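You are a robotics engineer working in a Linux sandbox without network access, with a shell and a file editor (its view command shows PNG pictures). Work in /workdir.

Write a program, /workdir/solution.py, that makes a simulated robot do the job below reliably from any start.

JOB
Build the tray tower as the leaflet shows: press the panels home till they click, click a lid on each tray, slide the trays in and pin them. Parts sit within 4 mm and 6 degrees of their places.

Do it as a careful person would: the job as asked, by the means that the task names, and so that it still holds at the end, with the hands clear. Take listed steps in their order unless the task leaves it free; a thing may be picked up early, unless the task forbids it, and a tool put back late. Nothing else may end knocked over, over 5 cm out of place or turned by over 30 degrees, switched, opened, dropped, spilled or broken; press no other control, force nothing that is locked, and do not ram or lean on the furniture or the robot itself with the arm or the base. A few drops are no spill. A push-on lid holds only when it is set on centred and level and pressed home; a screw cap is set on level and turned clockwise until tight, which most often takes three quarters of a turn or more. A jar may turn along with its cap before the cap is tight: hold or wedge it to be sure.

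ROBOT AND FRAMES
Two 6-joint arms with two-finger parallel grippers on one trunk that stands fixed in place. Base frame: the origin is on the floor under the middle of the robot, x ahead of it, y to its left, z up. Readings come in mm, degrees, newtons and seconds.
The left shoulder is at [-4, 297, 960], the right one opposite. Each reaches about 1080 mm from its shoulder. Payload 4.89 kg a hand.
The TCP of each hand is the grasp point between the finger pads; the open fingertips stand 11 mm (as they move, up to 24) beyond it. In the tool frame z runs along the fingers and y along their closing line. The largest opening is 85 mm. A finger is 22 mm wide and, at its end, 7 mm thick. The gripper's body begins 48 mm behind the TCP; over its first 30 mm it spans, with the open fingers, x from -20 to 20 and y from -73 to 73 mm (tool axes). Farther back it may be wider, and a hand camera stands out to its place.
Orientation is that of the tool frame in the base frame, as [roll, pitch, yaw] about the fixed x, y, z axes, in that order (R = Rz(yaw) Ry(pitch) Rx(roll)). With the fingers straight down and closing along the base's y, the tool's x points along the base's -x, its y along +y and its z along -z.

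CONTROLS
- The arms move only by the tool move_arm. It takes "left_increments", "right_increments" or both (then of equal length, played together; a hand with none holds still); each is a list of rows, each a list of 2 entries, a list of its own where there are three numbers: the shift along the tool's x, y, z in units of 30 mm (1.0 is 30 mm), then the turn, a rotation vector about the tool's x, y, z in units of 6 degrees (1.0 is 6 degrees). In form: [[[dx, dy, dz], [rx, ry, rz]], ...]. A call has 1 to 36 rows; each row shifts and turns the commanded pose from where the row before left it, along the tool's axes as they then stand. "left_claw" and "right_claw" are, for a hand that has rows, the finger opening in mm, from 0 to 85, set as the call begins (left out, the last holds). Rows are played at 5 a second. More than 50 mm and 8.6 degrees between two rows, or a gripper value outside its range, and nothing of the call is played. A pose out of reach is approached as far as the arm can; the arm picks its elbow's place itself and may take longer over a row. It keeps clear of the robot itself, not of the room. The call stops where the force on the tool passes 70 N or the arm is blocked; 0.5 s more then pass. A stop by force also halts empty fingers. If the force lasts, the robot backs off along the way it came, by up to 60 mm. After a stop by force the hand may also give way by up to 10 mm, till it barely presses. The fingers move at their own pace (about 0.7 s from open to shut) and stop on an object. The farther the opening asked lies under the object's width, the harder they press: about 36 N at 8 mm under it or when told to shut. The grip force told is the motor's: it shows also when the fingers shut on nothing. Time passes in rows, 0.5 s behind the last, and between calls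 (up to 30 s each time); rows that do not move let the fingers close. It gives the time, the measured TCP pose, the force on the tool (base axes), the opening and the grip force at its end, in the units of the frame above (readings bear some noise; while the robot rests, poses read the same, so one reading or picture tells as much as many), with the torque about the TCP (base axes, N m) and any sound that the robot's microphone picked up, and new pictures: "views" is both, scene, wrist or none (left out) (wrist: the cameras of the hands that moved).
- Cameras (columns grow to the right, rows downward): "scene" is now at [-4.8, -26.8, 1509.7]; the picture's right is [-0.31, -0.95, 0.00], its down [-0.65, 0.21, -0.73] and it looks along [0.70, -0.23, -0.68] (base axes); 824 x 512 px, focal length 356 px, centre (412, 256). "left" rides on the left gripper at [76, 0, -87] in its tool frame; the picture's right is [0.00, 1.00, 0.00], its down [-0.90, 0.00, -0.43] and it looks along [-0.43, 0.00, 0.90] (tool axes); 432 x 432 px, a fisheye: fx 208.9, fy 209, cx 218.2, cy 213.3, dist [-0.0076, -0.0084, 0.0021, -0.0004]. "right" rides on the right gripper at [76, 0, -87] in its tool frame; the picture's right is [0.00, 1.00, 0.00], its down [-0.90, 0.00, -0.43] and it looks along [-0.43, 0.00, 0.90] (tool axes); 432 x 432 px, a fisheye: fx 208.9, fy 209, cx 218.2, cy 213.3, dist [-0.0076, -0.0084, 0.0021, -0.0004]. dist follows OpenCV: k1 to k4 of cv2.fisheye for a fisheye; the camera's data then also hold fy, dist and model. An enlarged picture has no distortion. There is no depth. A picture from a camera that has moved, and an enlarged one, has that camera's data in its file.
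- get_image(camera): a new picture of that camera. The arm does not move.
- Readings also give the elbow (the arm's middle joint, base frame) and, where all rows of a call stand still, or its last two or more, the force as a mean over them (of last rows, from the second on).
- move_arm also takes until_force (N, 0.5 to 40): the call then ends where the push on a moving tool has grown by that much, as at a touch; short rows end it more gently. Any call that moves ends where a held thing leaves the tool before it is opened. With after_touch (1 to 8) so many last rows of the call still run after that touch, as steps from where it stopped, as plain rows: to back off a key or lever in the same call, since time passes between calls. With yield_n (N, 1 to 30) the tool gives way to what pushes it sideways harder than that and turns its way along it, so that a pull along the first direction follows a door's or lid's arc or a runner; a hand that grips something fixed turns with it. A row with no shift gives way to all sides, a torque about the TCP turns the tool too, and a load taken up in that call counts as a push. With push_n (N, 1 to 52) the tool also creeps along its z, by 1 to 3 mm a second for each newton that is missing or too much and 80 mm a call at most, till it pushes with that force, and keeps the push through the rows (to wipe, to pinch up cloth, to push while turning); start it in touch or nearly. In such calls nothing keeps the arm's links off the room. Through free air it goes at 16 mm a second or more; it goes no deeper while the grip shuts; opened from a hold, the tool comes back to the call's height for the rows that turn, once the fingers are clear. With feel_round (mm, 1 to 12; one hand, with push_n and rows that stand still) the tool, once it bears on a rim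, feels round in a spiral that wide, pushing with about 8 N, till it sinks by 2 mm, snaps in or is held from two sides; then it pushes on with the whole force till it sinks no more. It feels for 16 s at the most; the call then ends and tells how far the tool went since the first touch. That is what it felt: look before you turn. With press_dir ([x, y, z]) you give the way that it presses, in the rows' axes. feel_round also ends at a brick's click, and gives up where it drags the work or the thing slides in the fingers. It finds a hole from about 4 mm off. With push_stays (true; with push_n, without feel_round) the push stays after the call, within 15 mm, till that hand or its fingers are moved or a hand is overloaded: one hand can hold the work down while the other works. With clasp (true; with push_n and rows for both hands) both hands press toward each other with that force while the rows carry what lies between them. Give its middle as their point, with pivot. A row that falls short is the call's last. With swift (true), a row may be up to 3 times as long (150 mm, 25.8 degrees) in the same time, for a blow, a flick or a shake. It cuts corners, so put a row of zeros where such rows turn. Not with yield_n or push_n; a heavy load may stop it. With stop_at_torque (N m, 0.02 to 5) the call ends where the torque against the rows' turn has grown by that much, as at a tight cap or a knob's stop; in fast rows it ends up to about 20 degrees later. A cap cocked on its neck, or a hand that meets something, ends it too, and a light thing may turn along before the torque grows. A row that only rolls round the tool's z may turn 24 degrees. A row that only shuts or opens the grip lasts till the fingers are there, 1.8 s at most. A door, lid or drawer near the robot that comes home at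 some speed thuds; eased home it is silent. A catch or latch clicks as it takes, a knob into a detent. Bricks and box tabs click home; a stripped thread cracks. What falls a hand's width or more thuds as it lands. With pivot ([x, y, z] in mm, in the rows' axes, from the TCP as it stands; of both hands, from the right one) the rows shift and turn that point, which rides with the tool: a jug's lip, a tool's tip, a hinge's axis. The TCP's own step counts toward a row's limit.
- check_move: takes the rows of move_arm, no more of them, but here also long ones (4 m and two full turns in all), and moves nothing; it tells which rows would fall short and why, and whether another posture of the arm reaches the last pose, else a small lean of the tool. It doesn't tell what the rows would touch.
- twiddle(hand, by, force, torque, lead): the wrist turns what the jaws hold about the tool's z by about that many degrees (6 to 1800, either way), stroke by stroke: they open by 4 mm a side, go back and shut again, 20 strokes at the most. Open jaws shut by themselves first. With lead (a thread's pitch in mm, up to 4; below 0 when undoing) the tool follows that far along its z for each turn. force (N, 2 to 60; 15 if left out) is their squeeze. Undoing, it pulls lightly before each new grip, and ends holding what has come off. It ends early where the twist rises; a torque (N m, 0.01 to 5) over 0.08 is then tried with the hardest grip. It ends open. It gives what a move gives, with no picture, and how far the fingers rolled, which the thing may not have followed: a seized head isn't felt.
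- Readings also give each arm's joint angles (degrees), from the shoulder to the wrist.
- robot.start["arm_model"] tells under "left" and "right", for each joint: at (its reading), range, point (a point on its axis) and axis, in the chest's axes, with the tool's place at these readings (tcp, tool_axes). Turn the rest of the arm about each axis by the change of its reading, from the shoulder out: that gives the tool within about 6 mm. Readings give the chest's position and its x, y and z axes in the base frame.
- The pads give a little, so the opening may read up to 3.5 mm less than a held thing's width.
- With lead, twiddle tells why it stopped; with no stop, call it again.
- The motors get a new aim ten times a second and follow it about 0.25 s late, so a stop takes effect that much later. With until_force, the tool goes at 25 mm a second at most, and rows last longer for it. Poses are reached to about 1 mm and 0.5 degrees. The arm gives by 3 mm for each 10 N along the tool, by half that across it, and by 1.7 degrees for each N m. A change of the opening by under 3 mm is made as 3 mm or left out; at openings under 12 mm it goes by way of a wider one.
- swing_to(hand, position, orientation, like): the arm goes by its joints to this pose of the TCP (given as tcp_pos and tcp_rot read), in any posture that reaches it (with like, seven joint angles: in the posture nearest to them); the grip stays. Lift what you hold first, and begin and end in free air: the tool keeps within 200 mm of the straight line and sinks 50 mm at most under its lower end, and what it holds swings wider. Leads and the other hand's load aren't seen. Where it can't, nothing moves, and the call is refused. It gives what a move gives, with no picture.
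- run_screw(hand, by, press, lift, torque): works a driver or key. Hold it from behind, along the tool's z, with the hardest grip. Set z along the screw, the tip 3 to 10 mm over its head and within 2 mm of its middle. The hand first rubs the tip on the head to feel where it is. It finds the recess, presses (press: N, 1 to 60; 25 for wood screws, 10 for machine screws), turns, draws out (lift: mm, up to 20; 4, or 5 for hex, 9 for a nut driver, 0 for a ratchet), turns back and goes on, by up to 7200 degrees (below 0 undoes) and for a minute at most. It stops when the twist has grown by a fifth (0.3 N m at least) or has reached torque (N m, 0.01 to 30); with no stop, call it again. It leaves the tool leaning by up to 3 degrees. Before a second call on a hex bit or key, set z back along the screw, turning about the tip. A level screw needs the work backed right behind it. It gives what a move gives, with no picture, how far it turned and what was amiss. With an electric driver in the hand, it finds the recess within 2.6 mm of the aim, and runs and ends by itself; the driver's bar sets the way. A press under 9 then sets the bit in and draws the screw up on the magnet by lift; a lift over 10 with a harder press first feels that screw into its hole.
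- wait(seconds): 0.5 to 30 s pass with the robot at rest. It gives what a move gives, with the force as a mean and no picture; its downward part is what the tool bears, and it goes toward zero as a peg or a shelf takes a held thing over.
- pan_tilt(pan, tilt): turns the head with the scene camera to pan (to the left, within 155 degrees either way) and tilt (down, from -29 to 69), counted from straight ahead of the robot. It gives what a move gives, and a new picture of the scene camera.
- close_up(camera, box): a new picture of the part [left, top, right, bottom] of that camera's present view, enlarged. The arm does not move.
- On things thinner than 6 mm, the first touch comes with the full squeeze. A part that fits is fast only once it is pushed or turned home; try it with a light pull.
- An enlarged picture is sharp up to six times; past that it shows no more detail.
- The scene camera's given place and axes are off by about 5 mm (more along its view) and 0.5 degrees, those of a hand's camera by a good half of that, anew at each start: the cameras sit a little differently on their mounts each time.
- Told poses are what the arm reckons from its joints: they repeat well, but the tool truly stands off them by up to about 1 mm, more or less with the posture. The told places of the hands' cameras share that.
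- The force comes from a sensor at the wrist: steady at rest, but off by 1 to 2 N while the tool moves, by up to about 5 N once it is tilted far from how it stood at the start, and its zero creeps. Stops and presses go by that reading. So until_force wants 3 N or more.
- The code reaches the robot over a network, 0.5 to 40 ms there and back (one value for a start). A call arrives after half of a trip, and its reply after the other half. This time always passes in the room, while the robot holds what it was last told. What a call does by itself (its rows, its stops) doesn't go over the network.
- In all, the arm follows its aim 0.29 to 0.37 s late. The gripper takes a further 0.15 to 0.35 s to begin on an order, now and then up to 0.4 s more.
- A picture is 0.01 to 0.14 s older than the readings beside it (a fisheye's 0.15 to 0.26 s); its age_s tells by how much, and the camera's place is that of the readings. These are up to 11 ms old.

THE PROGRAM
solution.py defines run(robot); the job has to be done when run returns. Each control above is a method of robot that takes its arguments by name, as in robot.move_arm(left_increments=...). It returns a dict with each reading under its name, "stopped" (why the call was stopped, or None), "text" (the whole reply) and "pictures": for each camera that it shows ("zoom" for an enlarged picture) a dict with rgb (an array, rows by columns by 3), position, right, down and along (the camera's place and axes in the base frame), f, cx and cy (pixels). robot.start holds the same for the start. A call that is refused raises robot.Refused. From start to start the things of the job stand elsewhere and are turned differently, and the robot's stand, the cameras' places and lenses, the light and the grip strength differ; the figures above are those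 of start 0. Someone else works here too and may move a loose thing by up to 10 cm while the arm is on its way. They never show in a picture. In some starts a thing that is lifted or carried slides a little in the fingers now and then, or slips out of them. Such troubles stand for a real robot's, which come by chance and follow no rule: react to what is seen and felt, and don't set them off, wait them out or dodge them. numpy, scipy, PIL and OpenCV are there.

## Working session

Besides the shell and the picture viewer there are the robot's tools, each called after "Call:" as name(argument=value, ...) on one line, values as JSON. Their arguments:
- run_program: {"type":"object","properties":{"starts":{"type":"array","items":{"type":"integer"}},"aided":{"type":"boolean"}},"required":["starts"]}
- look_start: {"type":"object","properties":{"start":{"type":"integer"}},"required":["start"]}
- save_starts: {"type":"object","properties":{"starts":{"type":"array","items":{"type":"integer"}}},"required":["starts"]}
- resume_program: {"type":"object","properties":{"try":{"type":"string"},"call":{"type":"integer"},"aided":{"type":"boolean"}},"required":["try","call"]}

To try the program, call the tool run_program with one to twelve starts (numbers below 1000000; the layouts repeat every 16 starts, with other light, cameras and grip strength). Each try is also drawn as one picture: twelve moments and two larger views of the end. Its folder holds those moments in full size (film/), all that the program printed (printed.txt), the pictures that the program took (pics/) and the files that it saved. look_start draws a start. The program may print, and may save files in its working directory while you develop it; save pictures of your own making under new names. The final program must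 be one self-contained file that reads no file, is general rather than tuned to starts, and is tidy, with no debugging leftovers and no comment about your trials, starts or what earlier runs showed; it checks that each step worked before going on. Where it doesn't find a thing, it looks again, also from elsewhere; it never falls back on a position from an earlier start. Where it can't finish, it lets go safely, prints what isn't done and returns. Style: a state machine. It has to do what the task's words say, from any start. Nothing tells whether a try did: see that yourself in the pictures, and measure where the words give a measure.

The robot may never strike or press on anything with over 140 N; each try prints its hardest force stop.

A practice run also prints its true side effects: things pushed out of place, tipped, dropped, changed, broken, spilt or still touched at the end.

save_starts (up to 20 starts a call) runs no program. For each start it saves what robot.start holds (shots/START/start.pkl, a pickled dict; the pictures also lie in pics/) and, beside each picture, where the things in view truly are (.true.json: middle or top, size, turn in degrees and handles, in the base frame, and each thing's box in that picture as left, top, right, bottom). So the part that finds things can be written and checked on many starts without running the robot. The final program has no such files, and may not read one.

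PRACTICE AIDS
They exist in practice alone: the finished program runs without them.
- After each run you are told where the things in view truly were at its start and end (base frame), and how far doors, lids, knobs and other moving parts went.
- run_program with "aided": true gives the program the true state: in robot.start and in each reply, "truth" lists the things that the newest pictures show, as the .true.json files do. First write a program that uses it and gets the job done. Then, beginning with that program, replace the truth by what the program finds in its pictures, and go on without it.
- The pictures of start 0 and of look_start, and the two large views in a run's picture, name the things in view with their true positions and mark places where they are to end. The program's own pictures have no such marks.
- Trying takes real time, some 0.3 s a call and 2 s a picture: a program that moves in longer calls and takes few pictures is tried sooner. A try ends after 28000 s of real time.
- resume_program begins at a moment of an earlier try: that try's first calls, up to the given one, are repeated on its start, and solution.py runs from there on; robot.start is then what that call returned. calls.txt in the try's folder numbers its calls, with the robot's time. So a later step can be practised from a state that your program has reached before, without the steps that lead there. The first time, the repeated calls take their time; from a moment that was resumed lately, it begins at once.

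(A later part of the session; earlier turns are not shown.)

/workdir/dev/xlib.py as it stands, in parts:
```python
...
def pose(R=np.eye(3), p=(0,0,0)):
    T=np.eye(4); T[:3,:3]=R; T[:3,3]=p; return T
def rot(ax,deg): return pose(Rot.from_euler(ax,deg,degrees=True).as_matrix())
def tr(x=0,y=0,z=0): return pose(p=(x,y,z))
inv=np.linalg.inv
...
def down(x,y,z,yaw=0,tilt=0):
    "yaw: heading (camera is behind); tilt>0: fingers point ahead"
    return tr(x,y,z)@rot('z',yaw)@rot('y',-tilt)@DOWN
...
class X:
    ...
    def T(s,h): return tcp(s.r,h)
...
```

```bash
cd /workdir; head -16 runs/004_start2/printed.txt | cut -c1-330; ls runs/004_start2; cat > dev/mont.py <<'E'
import sys,pickle,numpy as np
from PIL import Image, ImageDraw
def load(f):
    if f.endswith('.pkl'): return Image.fromarray(pickle.load(open(f,'rb'))['rgb'])
    return Image.open(f).convert('RGB')
def mont(files,out,cols=3,scale=1.0,gamma=1.0):
    ims=[load(f) if isinstance(f,str) else f for f in files]
    ims=[i.resize((int(i.width*scale),int(i.height*scale)),Image.LANCZOS) for i in ims]
    w=max(i.width for i in ims);h=max(i.height for i in ims)
    W=Image.new('RGB',(w*min(cols,len(ims)),h*((len(ims)+cols-1)//cols)))
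    for k,i in enumerate(ims):
        if gamma!=1: i=Image.fromarray((255*(np.array(i)/255.)**gamma).astype('uint8'))
        W.paste(i,((k%cols)*w,(k//cols)*h))
        if isinstance(files[k],str): ImageDraw.Draw(W).text(((k%cols)*w+3,(k//cols)*h+3),files[k].split('/')[-1],fill=(255,255,0))
    W.save(out)
if __name__=='__main__':
    mont(sys.argv[4:],'m0.png',int(sys.argv[1]),float(sys.argv[2]),float(sys.argv[3]))
E
python3 dev/mont.py 4 1 0.75 runs/004_start2/z_{base0,base1,base2,base3,tray0,tray1,tray2,lid0,lid1,lid2,top0,top1}.pkl
```

```text
go l t=2.2 p [ 500.4  399.5 1080.2] err [-0.4 -0.5 -0.2] [ 0.2 -0.1  0. ] F [-0.1, -0.3, 0.6] [0.05, -0.03, -0.01] gap 85.1 0.2  
go r t=5.9 p [ 839.4 -142.1  893.4] err [ 0.4 -0.3  0.8] [ 0.  0. -0.] F [-0.5, -0.4, 0.8] [0.06, -0.09, -0.01] gap 85.1 0.0  
go r t=7.9 p [ 750.8 -152.1  908.7] err [-0.8  0.6 -0.2] [ 0.1  0.2 -0. ] F [0.3, 0.6, 0.2] [-0.13, 0.08, -0.07] gap 85.1 0.2  
go r t=10.6 p [ 768.3 -159.5  908.9] err [1.  0.6 0.2] [ 0.1 -0.1 -0.3] F [-1.2, 0.2, -0.3] [-0.06, -0.13, -0.11] gap 85.1 0.1  
go r t=14.4 p [ 766.4 -142.8  910.3] err [-0.3  0.8 -0.7] [-0.  -0.   0.2] F [1.2, 0.5, 0.9] [-0.04, 0.2, -0.05] gap 85.1 0.0  
go r t=15.5 p [ 766.3 -143.   969.6] err [ 0.2 -0.2  0.7] [0.  0.1 0. ] F [1.2, 0.4, 0.6] [-0.05, 0.17, -0.05] gap 85.1 0.1  
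go r t=18.1 p [ 652.3 -337.9  850.9] err [-0.2 -1.  -0.8] [-0.1  0.2 -0.1] F [0.1, -0.2, 0.3] [0.02, -0.01, 0.0] gap 85.1 0.1  
go r t=20.3 p [ 575.3 -344.9  870.7] err [-0.3  0.1  0.4] [ 0.   0.1 -0.2] F [0.5, 0.5, 0.1] [-0.13, 0.1, -0.06] gap 85.1 0.0  
go r t=22.5 p [ 578.6 -349.1  869.7] err [-2.4  5.   3.1] [12.  -0.2 16.6] F [-1.1, -0.5, -0.4] [0.01, -0.11, -0.1] gap 85.1 0.0 stopped in row 9 (right hand): the arm was blocked; the commanded pose is now the measured one the right forearm leant on something, up to 24 N | stops so far: 1 | stopped in row 9 (right hand): the ar
go r t=23.4 p [ 578.4 -349.4  877.6] err [30.   0.4 42.6] [0.1 0.  0.1] F [-0.5, -0.3, -0.7] [-0.01, -0.06, -0.05] gap 85.1 0.0 stopped in row 2 (right hand): the arm was blocked; the commanded pose is now the measured one the right forearm leant on something, up to 20 N | stops so far: 2 | stopped in row 2 (right hand): the arm
go r t=26.0 p [ 889.3 -294.4  845.8] err [-0.4  0.5  0.3] [ 0.1 -0.2  0. ] F [0.0, -0.5, 0.3] [0.06, -0.02, 0.0] gap 85.1 0.0  stops so far: 2
go r t=28.1 p [ 811.4 -303.8  867.6] err [ 0.  -0.7 -0.9] [ 0.1  0.1 -0. ] F [0.2, 0.4, 0.0] [-0.11, 0.06, -0.05] gap 85.1 0.0  stops so far: 2
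go r t=30.5 p [ 818.9 -309.7  866.6] err [-1.5  1.1  1.4] [ 4.1 -0.2  6.1] F [-1.6, 0.0, -0.7] [-0.03, -0.18, -0.16] gap 85.1 0.0 stopped in row 10 (right hand): the arm was blocked; the commanded pose is now the measured one the right forearm leant on something, up to 28 N | stops so far: 3 | stopped in row 10 (right hand): the
go r t=33.6 p [ 449.8 -401.1  999.5] err [ 0.2 -1.1  0.5] [ 0.1 -0.3 -0.1] F [-0.1, -0.3, 0.7] [0.04, -0.03, -0.01] gap 85.1 0.1  stops so far: 3
go l t=37.1 p [ 599.6   51.3 1080.1] err [ 0.4  1.3 -0.1] [-0.  0. -0.] F [-0.2, -0.2, 0.6] [0.03, -0.03, 0.0] gap 85.1 0.0  stops so far: 3
go l t=40.0 p [700.7  25.1 916.2] err [-0.4 -0.4 -0.1] [0.3 0.  0.2] F [0.1, -0.1, 0.6] [0.03, 0.01, 0.01] gap 85.1 0.0  stops so far: 3
calls.txt
film
film.png
pics
printed.txt
solution.py
z_base0.pkl
z_base1.pkl
z_base2.pkl
z_base3.pkl
z_hand0.pkl
z_hand1.pkl
z_hand2.pkl
z_lid0.pkl
z_lid1.pkl
z_lid2.pkl
z_pin0.pkl
z_rack0.pkl
z_rack1.pkl
z_rack2.pkl
z_rack3.pkl
z_top0.pkl
z_top1.pkl
z_tray0.pkl
z_tray1.pkl
z_tray2.pkl
```

View /workdir/m0.png

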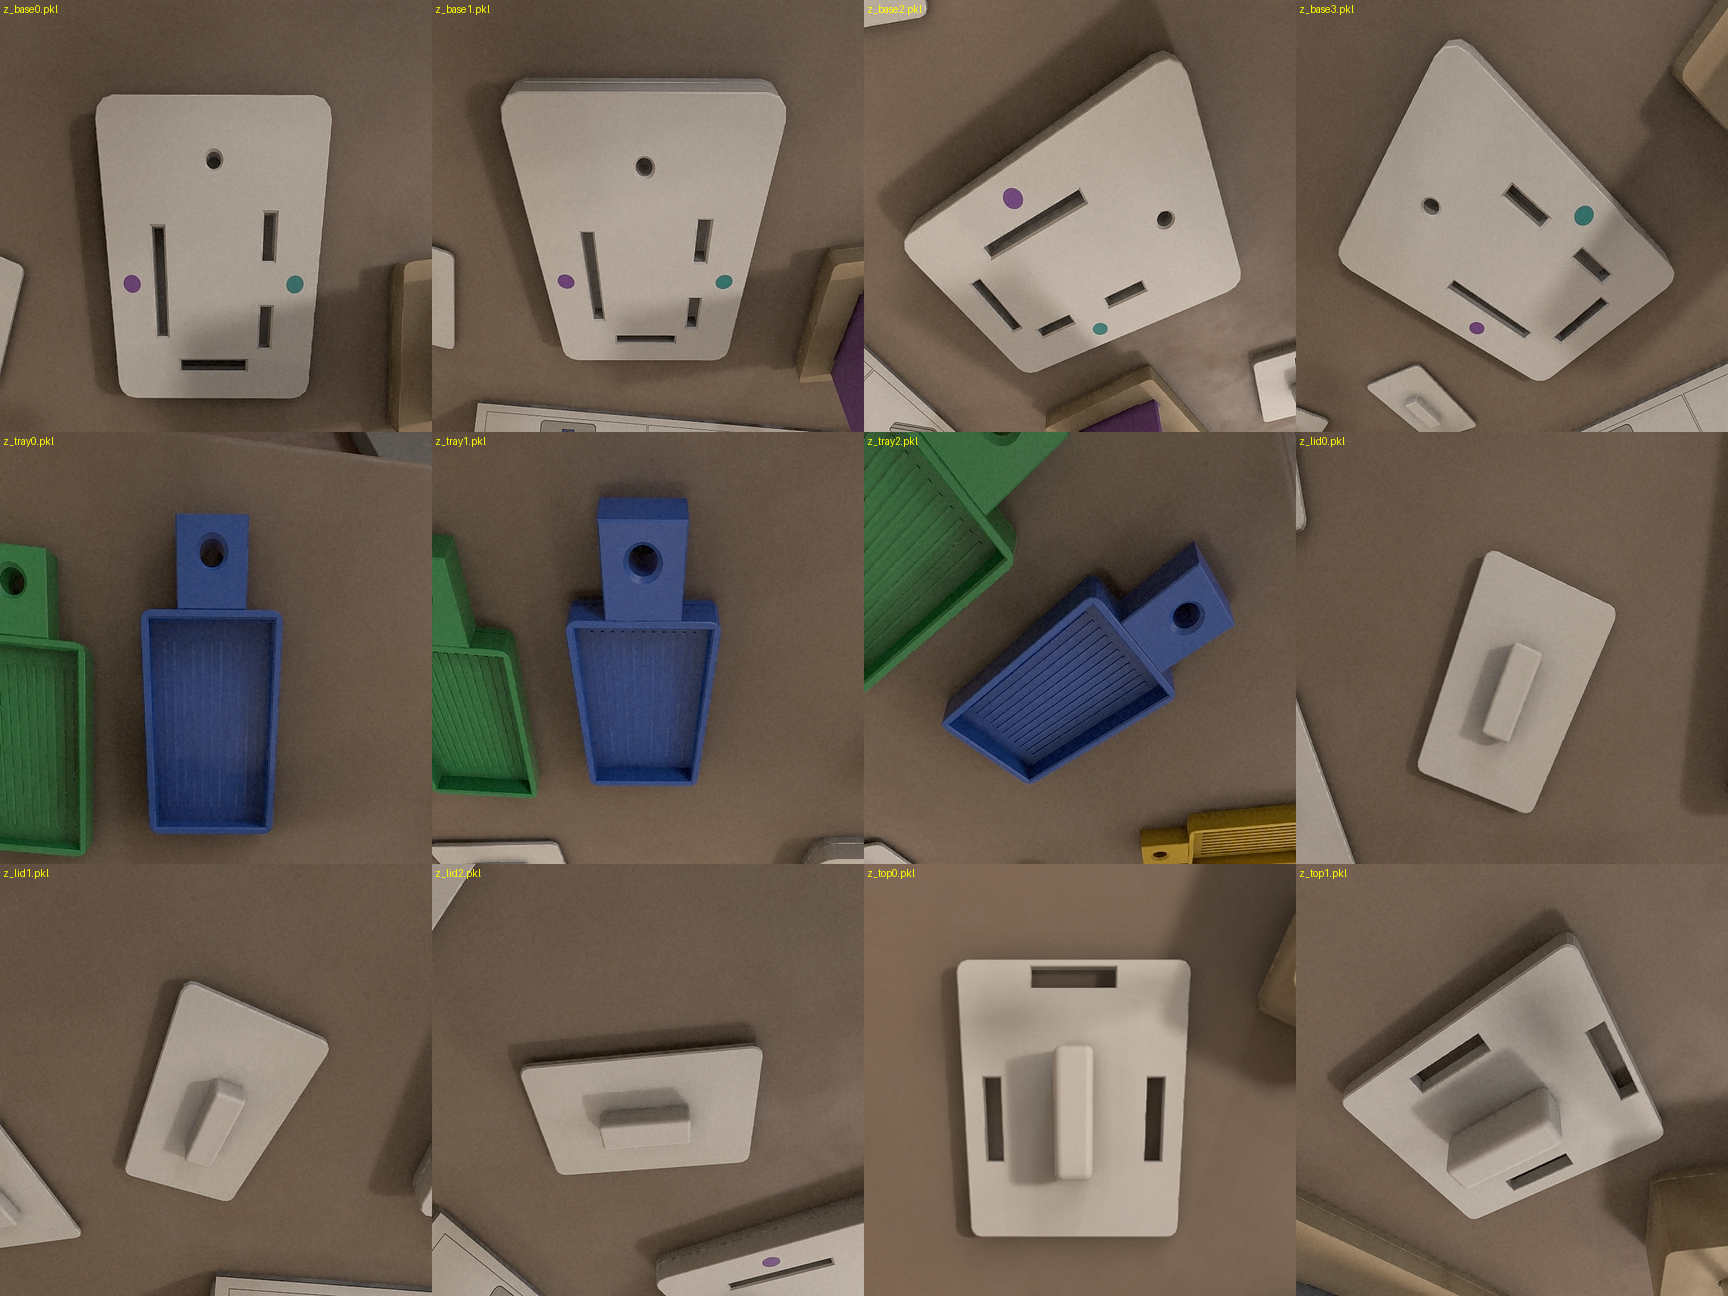

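```bash
cd /workdir; ls runs/004_start2/film runs/004_start2/pics | tr '\n' ' '; python3 dev/mont.py 4 1 0.7 runs/004_start2/z_{rack0,rack1,rack2,rack3,pin0,hand0,hand1}.pkl $(ls runs/004_start2/pics/*left.png | tail -1); cp m0.png m1.png;  python3 dev/mont.py 2 1 0.8 runs/004_start2/z_hand2.pkl runs/004_start2/film/0[3-5]*
```

```text
runs/004_start2/film: 00_0s.png 01_6s.png 02_14s.png 03_20s.png 04_26s.png 05_34s.png 06_46s.png 07_53s.png 08_59s.png 09_66s.png 10_71s.png 11_71s.png  runs/004_start2/pics: 000_left.json 000_left.png 000_right.json 000_right.png 000_scene.json 000_scene.png 004_zoom.json 004_zoom.png 006_zoom.json 006_zoom.png 008_zoom.json 008_zoom.png 011_zoom.json 011_zoom.png 014_zoom.json 014_zoom.png 017_zoom.json 017_zoom.png 019_zoom.json 019_zoom.png 023_zoom.json 023_zoom.png 025_zoom.json 025_zoom.png 027_zoom.json 027_zoom.png 033_zoom.json 033_zoom.png 036_zoom.json 036_zoom.png 039_zoom.json 039_zoom.png 041_zoom.json 041_zoom.png 047_zoom.json 047_zoom.png 050_zoom.json 050_zoom.png 052_zoom.json 052_zoom.png 056_zoom.json 056_zoom.png 058_zoom.json 058_zoom.png 061_zoom.json 061_zoom.png 062_left.json 062_left.png 
```

View /workdir/m1.png

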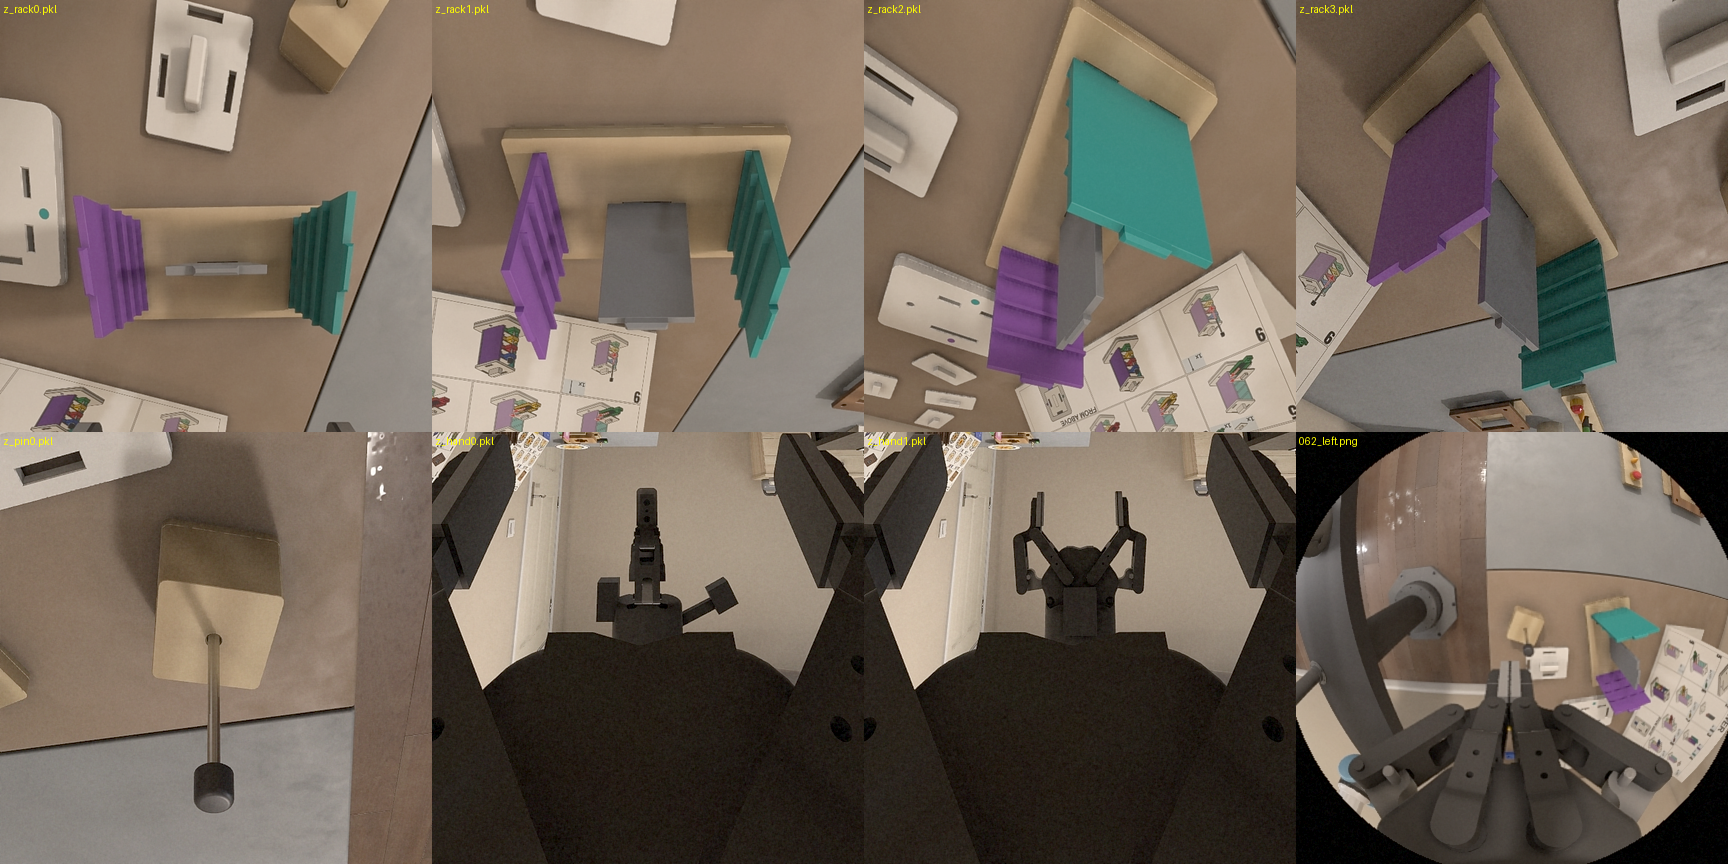

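View /workdir/m0.png

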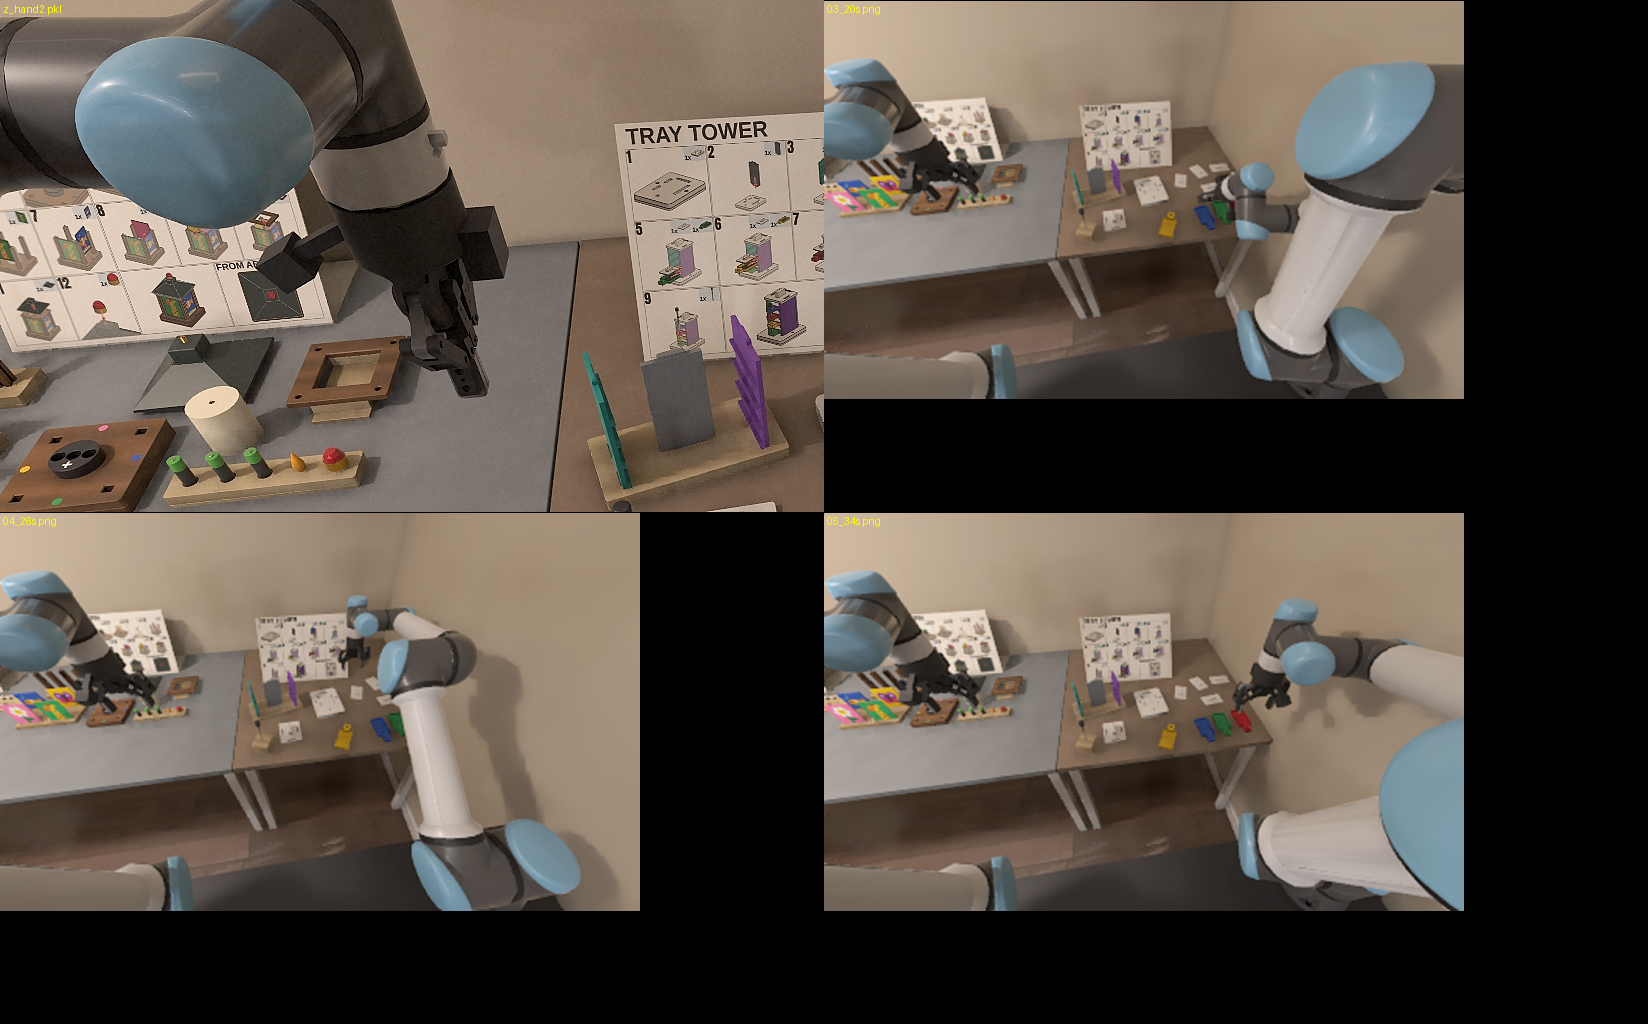

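```bash
cd /workdir; cat > dev/rect.py <<'E'
import numpy as np, cv2, pickle, sys, json
sys.path.insert(0,'/workdir/dev')
from xlib import *
from PIL import Image, ImageDraw
def loadp(f):
    if f.endswith('.pkl'): return pickle.load(open(f,'rb'))
    p=json.load(open(f[:-4]+'.json')); p['rgb']=np.array(Image.open(f).convert('RGB'))
    for k in('position','right','down','along'): p[k]=np.array(p[k],float)
    return p
def proj(p,P):
    v=(np.asarray(P)-p['position'])@np.array([p['right'],p['down'],p['along']]).T
    if p.get('model')=='fisheye':
        r=np.hypot(v[...,0],v[...,1]); th=np.arctan2(r,v[...,2]); k=p['dist']
        td=th*(1+k[0]*th**2+k[1]*th**4+k[2]*th**6+k[3]*th**8)
        return np.stack([p['cx']+p['f']*td*v[...,0]/r,p['cy']+p['fy']*td*v[...,1]/r],-1)
    z=np.maximum(v[...,2],1e-3)
    return np.stack([p['cx']+p['f']*v[...,0]/z,p['cy']+p['f']*v[...,1]/z],-1)
def rect(p,T,xr,yr,s,grid=10,gamma=.7,off=0.5):
    xs=np.arange(xr[0],xr[1],1/s);ys=np.arange(yr[1],yr[0],-1/s)
    X,Y=np.meshgrid(xs,ys); P=X[...,None]*T[:3,0]+Y[...,None]*T[:3,1]+T[:3,3]
    u=(proj(p,P)-off).astype('f4')
    im=cv2.remap(p['rgb'],u[...,0],u[...,1],cv2.INTER_CUBIC)
    im=Image.fromarray((255*(im/255.)**gamma).astype('uint8'))
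    d=ImageDraw.Draw(im,'RGBA')
    if grid:
        for x in np.arange(np.ceil(xr[0]/grid)*grid,xr[1],grid):
            d.line([((x-xr[0])*s,0),((x-xr[0])*s,im.height)],fill=(0,255,255,70)); d.text(((x-xr[0])*s+2,2),f'{x:.0f}',fill=(255,255,0))
        for y in np.arange(np.ceil(yr[0]/grid)*grid,yr[1],grid):
            d.line([(0,(yr[1]-y)*s),(im.width,(yr[1]-y)*s)],fill=(0,255,255,70)); d.text((2,(yr[1]-y)*s),f'{y:.0f}',fill=(255,255,0))
    return im
E
cat > t.py <<'E'
import sys; sys.path.insert(0,'dev')
from rect import *; from mont import mont
R='runs/004_start2/'
p=loadp(R+'z_hand0.pkl'); T=down(550.7,201.3,1079.2)
a=rect(p,T@rot('x',90),(-80,120),(-140,30),4,gamma=.45)
p=loadp(R+'z_hand1.pkl'); T=down(550.2,200.9,1081,-90)
b=rect(p,T@rot('z',90)@rot('x',90),(-100,100),(-140,30),4,gamma=.45)
p=loadp('runs/002_start2/pics/001_scene.png')
c=rect(p,tr(0,0,740)@rot('z',-90),(-400,900),(300,1400),.6,100)
d=rect(p,tr(0,0,0)@rot('z',-90),(-400,900),(300,1400),.6,100)
mont([a,b,c,d],'m0.png',2)
E
python3 t.py
```

```text
(no output)
```

View /workdir/m0.png

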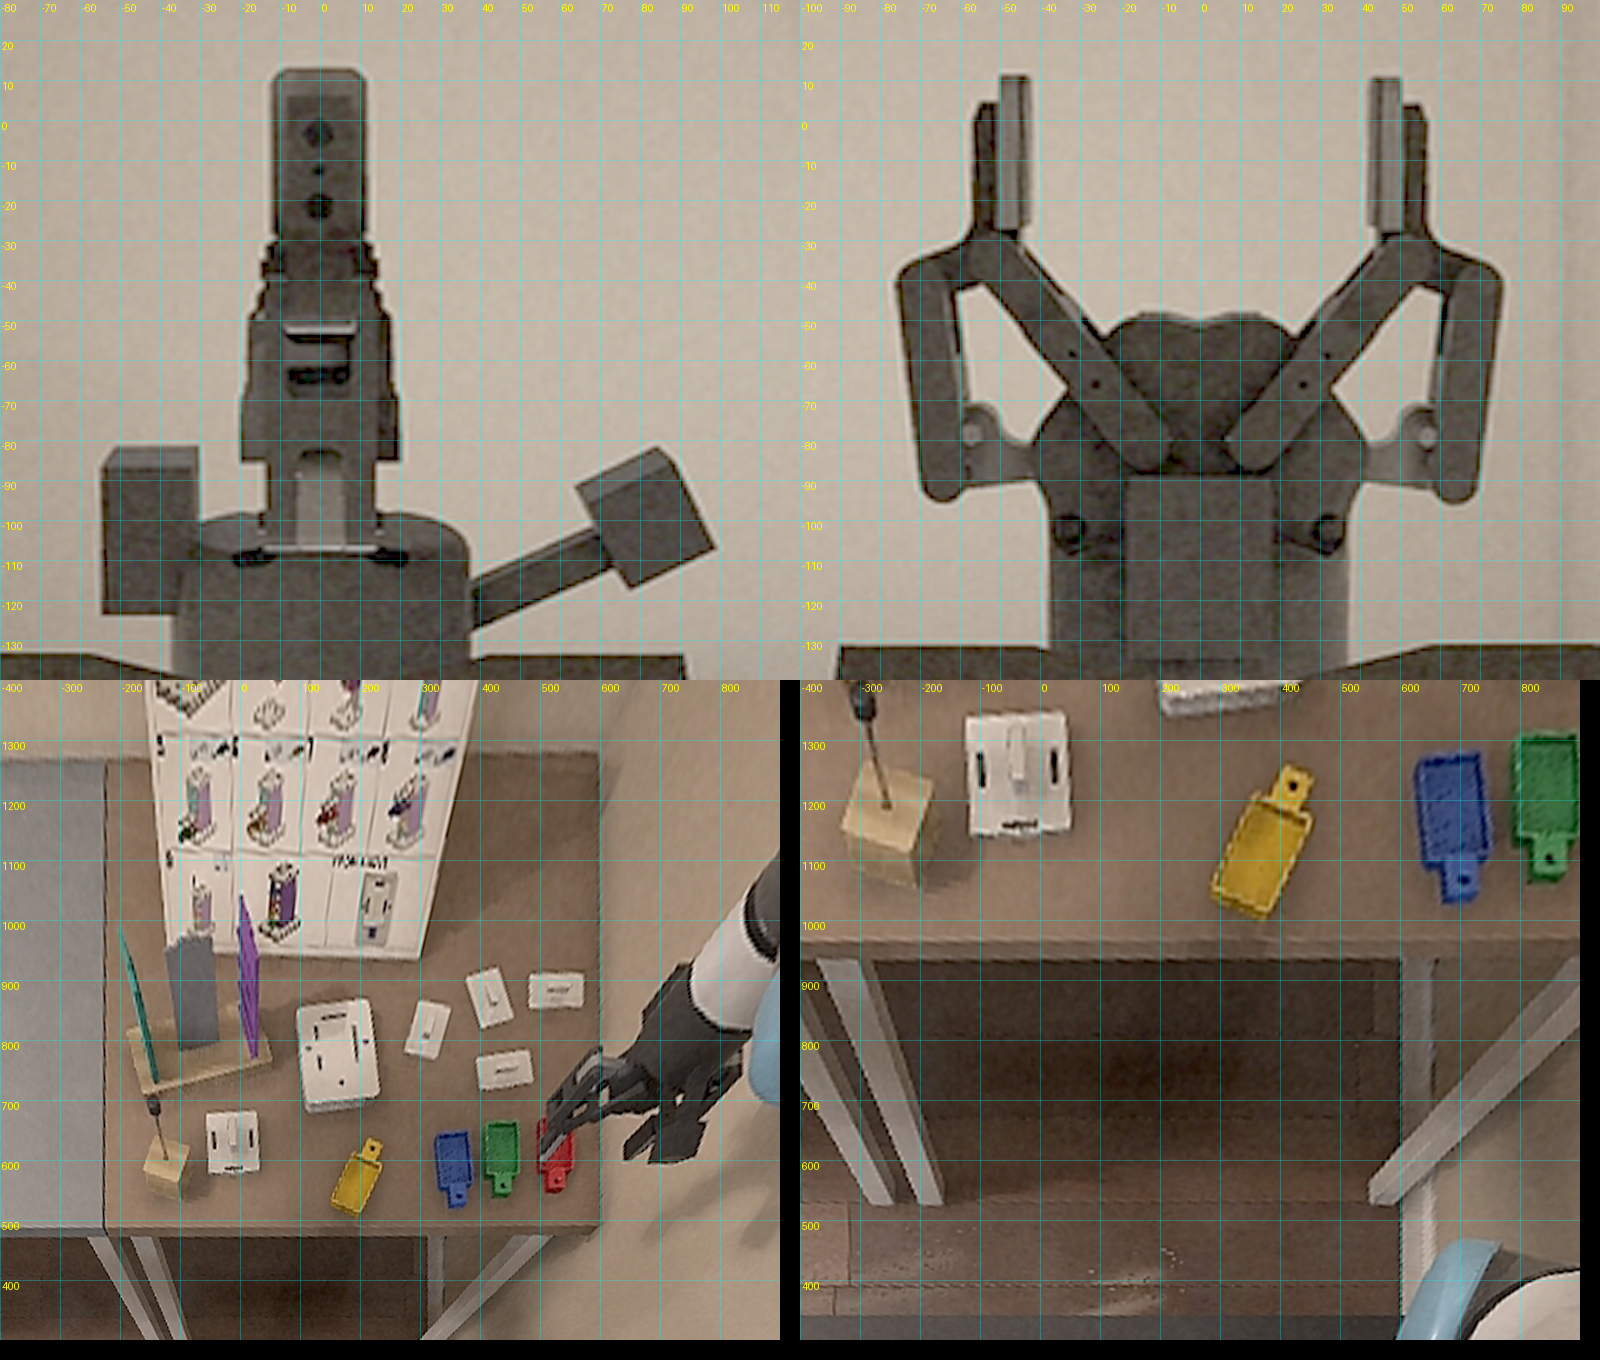

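```bash
cd /workdir; cat > t.py <<'E'
import sys; sys.path.insert(0,'dev')
from rect import *; from mont import mont
R='runs/004_start2/'
a=rect(loadp(R+'z_base0.pkl'),tr(773,-150,758)@rot('z',-83),(-70,70),(-90,90),5.5)
b=rect(loadp(R+'z_tray0.pkl'),tr(585,-344,754)@rot('z',-84),(-35,35),(-66,66),7.5,gamma=.5)
c=rect(loadp(R+'z_lid0.pkl'),tr(822,-302,745)@rot('z',-106),(-35,35),(-52,52),7.5)
W=Image.new('RGB',(a.width+b.width+c.width,a.height)); W.paste(a,(0,0));W.paste(b,(a.width,0));W.paste(c,(a.width+b.width,0));W.save('m0.png')
E
python3 t.py
```

```text
(no output)
```

View /workdir/m0.png

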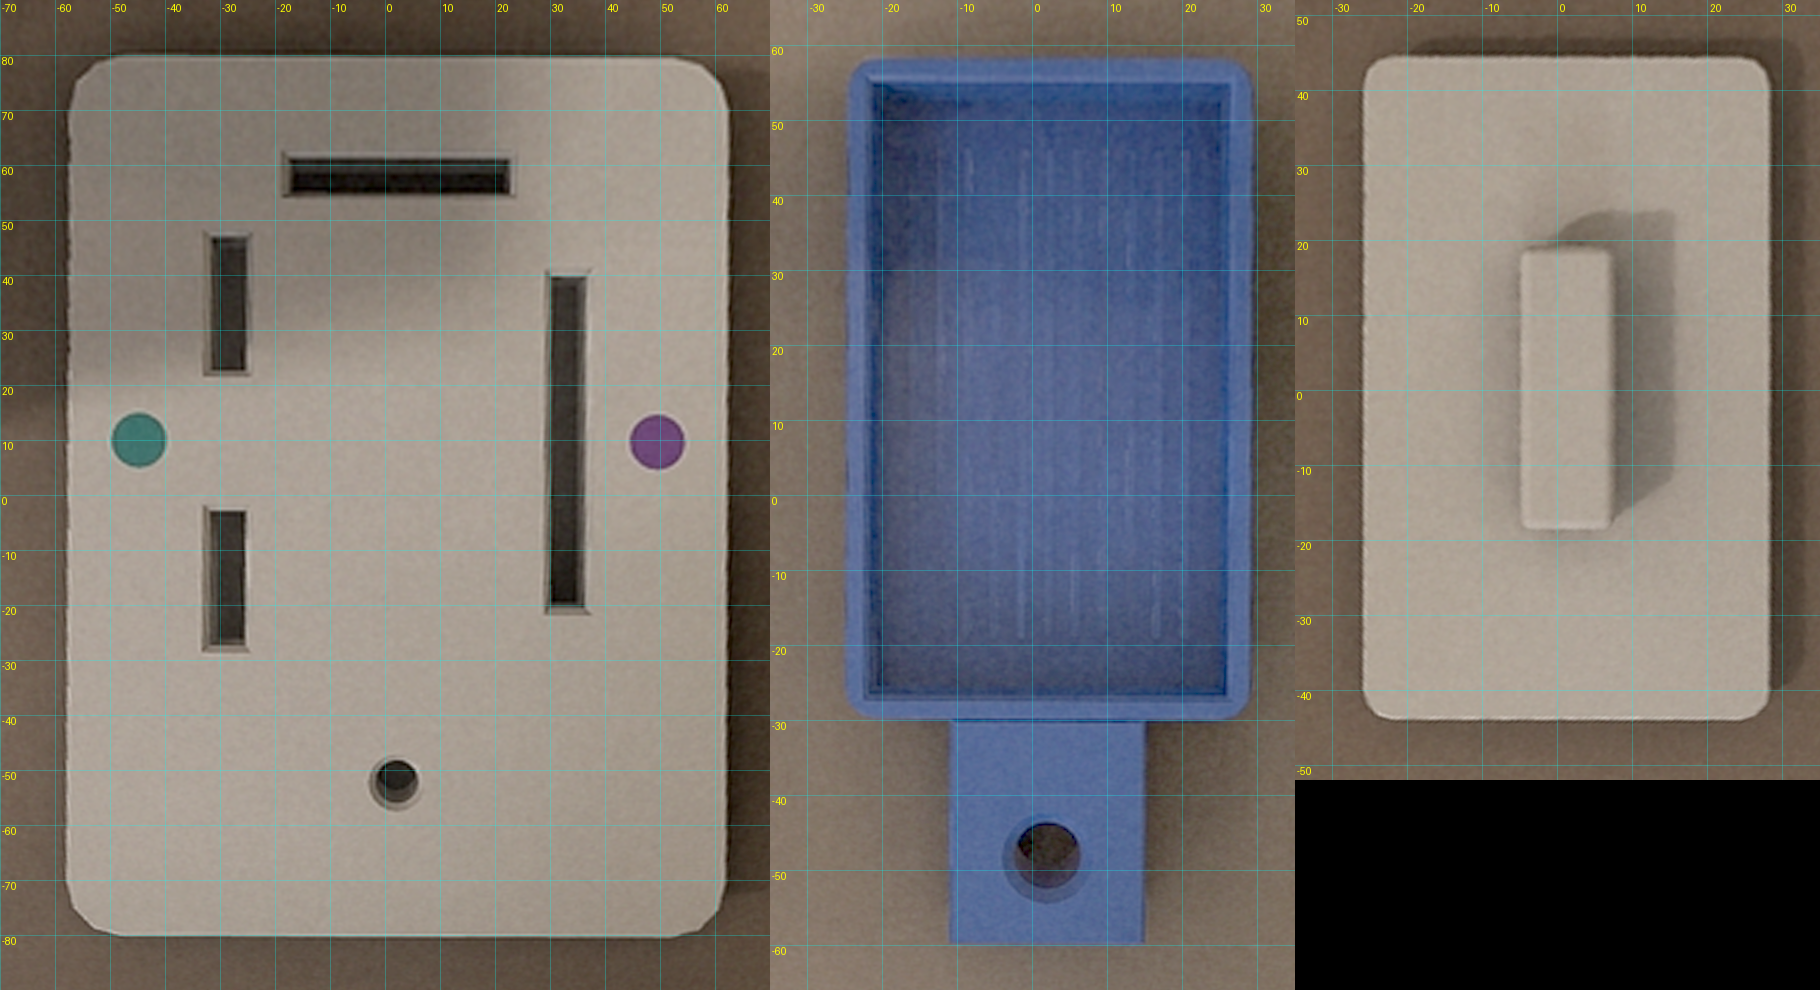

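```bash
cd /workdir; cat > t.py <<'E'
import sys; sys.path.insert(0,'dev')
from rect import *; from mont import mont
R='runs/004_start2/'
RK=tr(785,77,740)@rot('z',-76)
a=rect(loadp(R+'z_top0.pkl'),tr(633,22,746)@rot('z',93),(-48,48),(-56,56),6)
b=rect(loadp(R+'z_rack2.pkl'),RK@tr(-82.5-3+2.5*0,0,0)@rot('z',90)@rot('x',90),(-55,55),(-5,170),5)
c=rect(loadp(R+'z_rack1.pkl'),RK@tr(0,-3,0)@rot('x',90),(-100,100),(-5,170),5)
W=Image.new('RGB',(a.width+b.width+c.width,b.height)); W.paste(a,(0,0));W.paste(b,(a.width,0));W.paste(c,(a.width+b.width,0));W.save('m0.png')
for n in ['base0','base1','tray0','rack0','pin0','hand0']:
    p=loadp(R+f'z_{n}.pkl'); b=np.array(p['box'],float)
    def und(u,v):
        x=np.array([(u-218.2)/208.9,(v-213.3)/209]);r=np.hypot(*x);return x/r*np.tan(r)
    print(n,p['box'],p['f'],'range',np.round([-p['cx']/p['f'],-p['cy']/p['f'],(432-p['cx'])/p['f'],(432-p['cy'])/p['f']],3),'corners',np.round([*und(b[0],b[1]),*und(b[2],b[3])],3),'mid',np.round(und((b[0]+b[2])/2,(b[1]+b[3])/2),3), np.round((inv(p['T'])@pose(np.array([p['right'],p['down'],p['along']]).T,p['position']))[:3].ravel(),3))
E
python3 t.py
```

```text
base0 [131, 54, 304, 227] 377.2 range [-0.578 -1.065  0.567  0.08 ] corners [-0.568 -1.038  0.436  0.07 ] mid [-0.003 -0.363] [-0.0000e+00 -9.0300e-01 -4.3000e-01  7.6286e+01  1.0000e+00 -1.0000e-03
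  1.0000e-03  2.4900e-01 -1.0000e-03 -4.3000e-01  9.0300e-01 -8.6185e+01]
base1 [131, 53, 304, 226] 375.5 range [-0.581 -1.076  0.57   0.075] corners [-0.57  -1.048  0.436  0.065] mid [-0.003 -0.369] [ -0.     -0.903  -0.431  76.748   1.     -0.      0.      0.169  -0.
  -0.431   0.903 -86.529]
tray0 [142, 63, 295, 217] 449.4 range [-0.478 -0.943  0.483  0.019] corners [-0.472 -0.93   0.385  0.019] mid [ 0.001 -0.366] [ 1.0000e-03 -9.0300e-01 -4.3000e-01  7.6538e+01  1.0000e+00  0.0000e+00
  1.0000e-03 -6.7000e-02 -1.0000e-03 -4.3000e-01  9.0300e-01 -8.6124e+01]
rack0 [120, 47, 313, 241] 320.2 range [-0.689 -1.185  0.66   0.164] corners [-0.674 -1.141  0.491  0.143] mid [-0.008 -0.344] [ 1.0000e-03 -9.0300e-01 -4.3000e-01  7.6212e+01  1.0000e+00  1.0000e-03
  0.0000e+00  1.1400e-01 -0.0000e+00 -4.3000e-01  9.0300e-01 -8.6166e+01]
pin0 [155, 76, 280, 202] 572.7 range [-0.382 -0.808  0.373 -0.054] corners [-0.369 -0.802  0.305 -0.056] mid [-0.003 -0.371] [ 1.000e-03 -9.030e-01 -4.300e-01  7.660e+01  1.000e+00  1.000e-03
  0.000e+00  4.090e-01 -0.000e+00 -4.300e-01  9.030e-01 -8.634e+01]
hand0 [143, 246, 293, 396] 373.9 range [-0.579  0.158  0.576  1.313] corners [-0.38   0.165  0.524  1.28 ] mid [-0.001  0.566] [ 1.0000e-03 -9.0300e-01 -4.3000e-01  7.6600e+01  1.0000e+00 -0.0000e+00
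  1.0000e-03  2.0100e-01 -1.0000e-03 -4.3000e-01  9.0300e-01 -8.6636e+01]
```

View /workdir/m0.png

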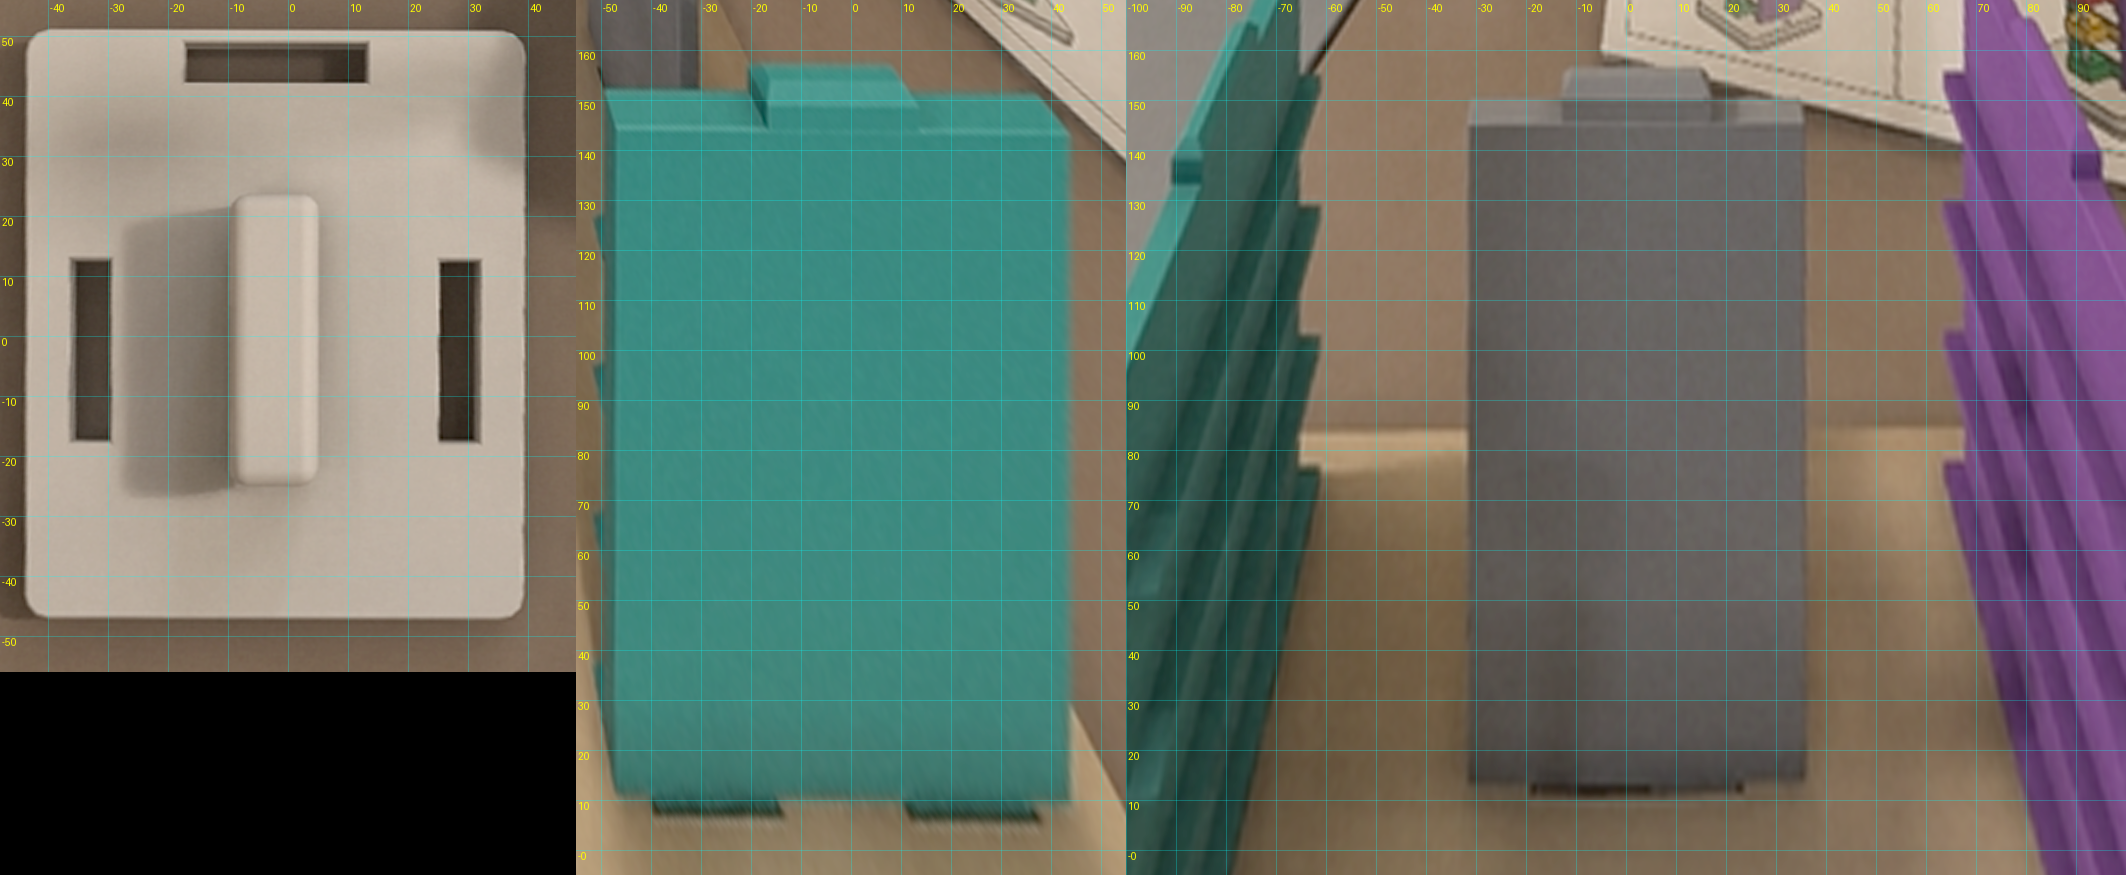

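```bash
cd /workdir; cat > t.py <<'E'
import sys; sys.path.insert(0,'dev')
from rect import *; from mont import mont
ims=[]
for s in range(16):
    p=loadp(f'shots/{s}/pics/000_scene.png')
    a=-90 if s not in(1,15) else -45
    ims.append(rect(p,tr(0,0,740)@rot('z',a),(-400,850),(400,1450),.36,100,gamma=.8))
mont(ims,'m0.png',4)
E
python3 t.py
```

```text
(no output)
```

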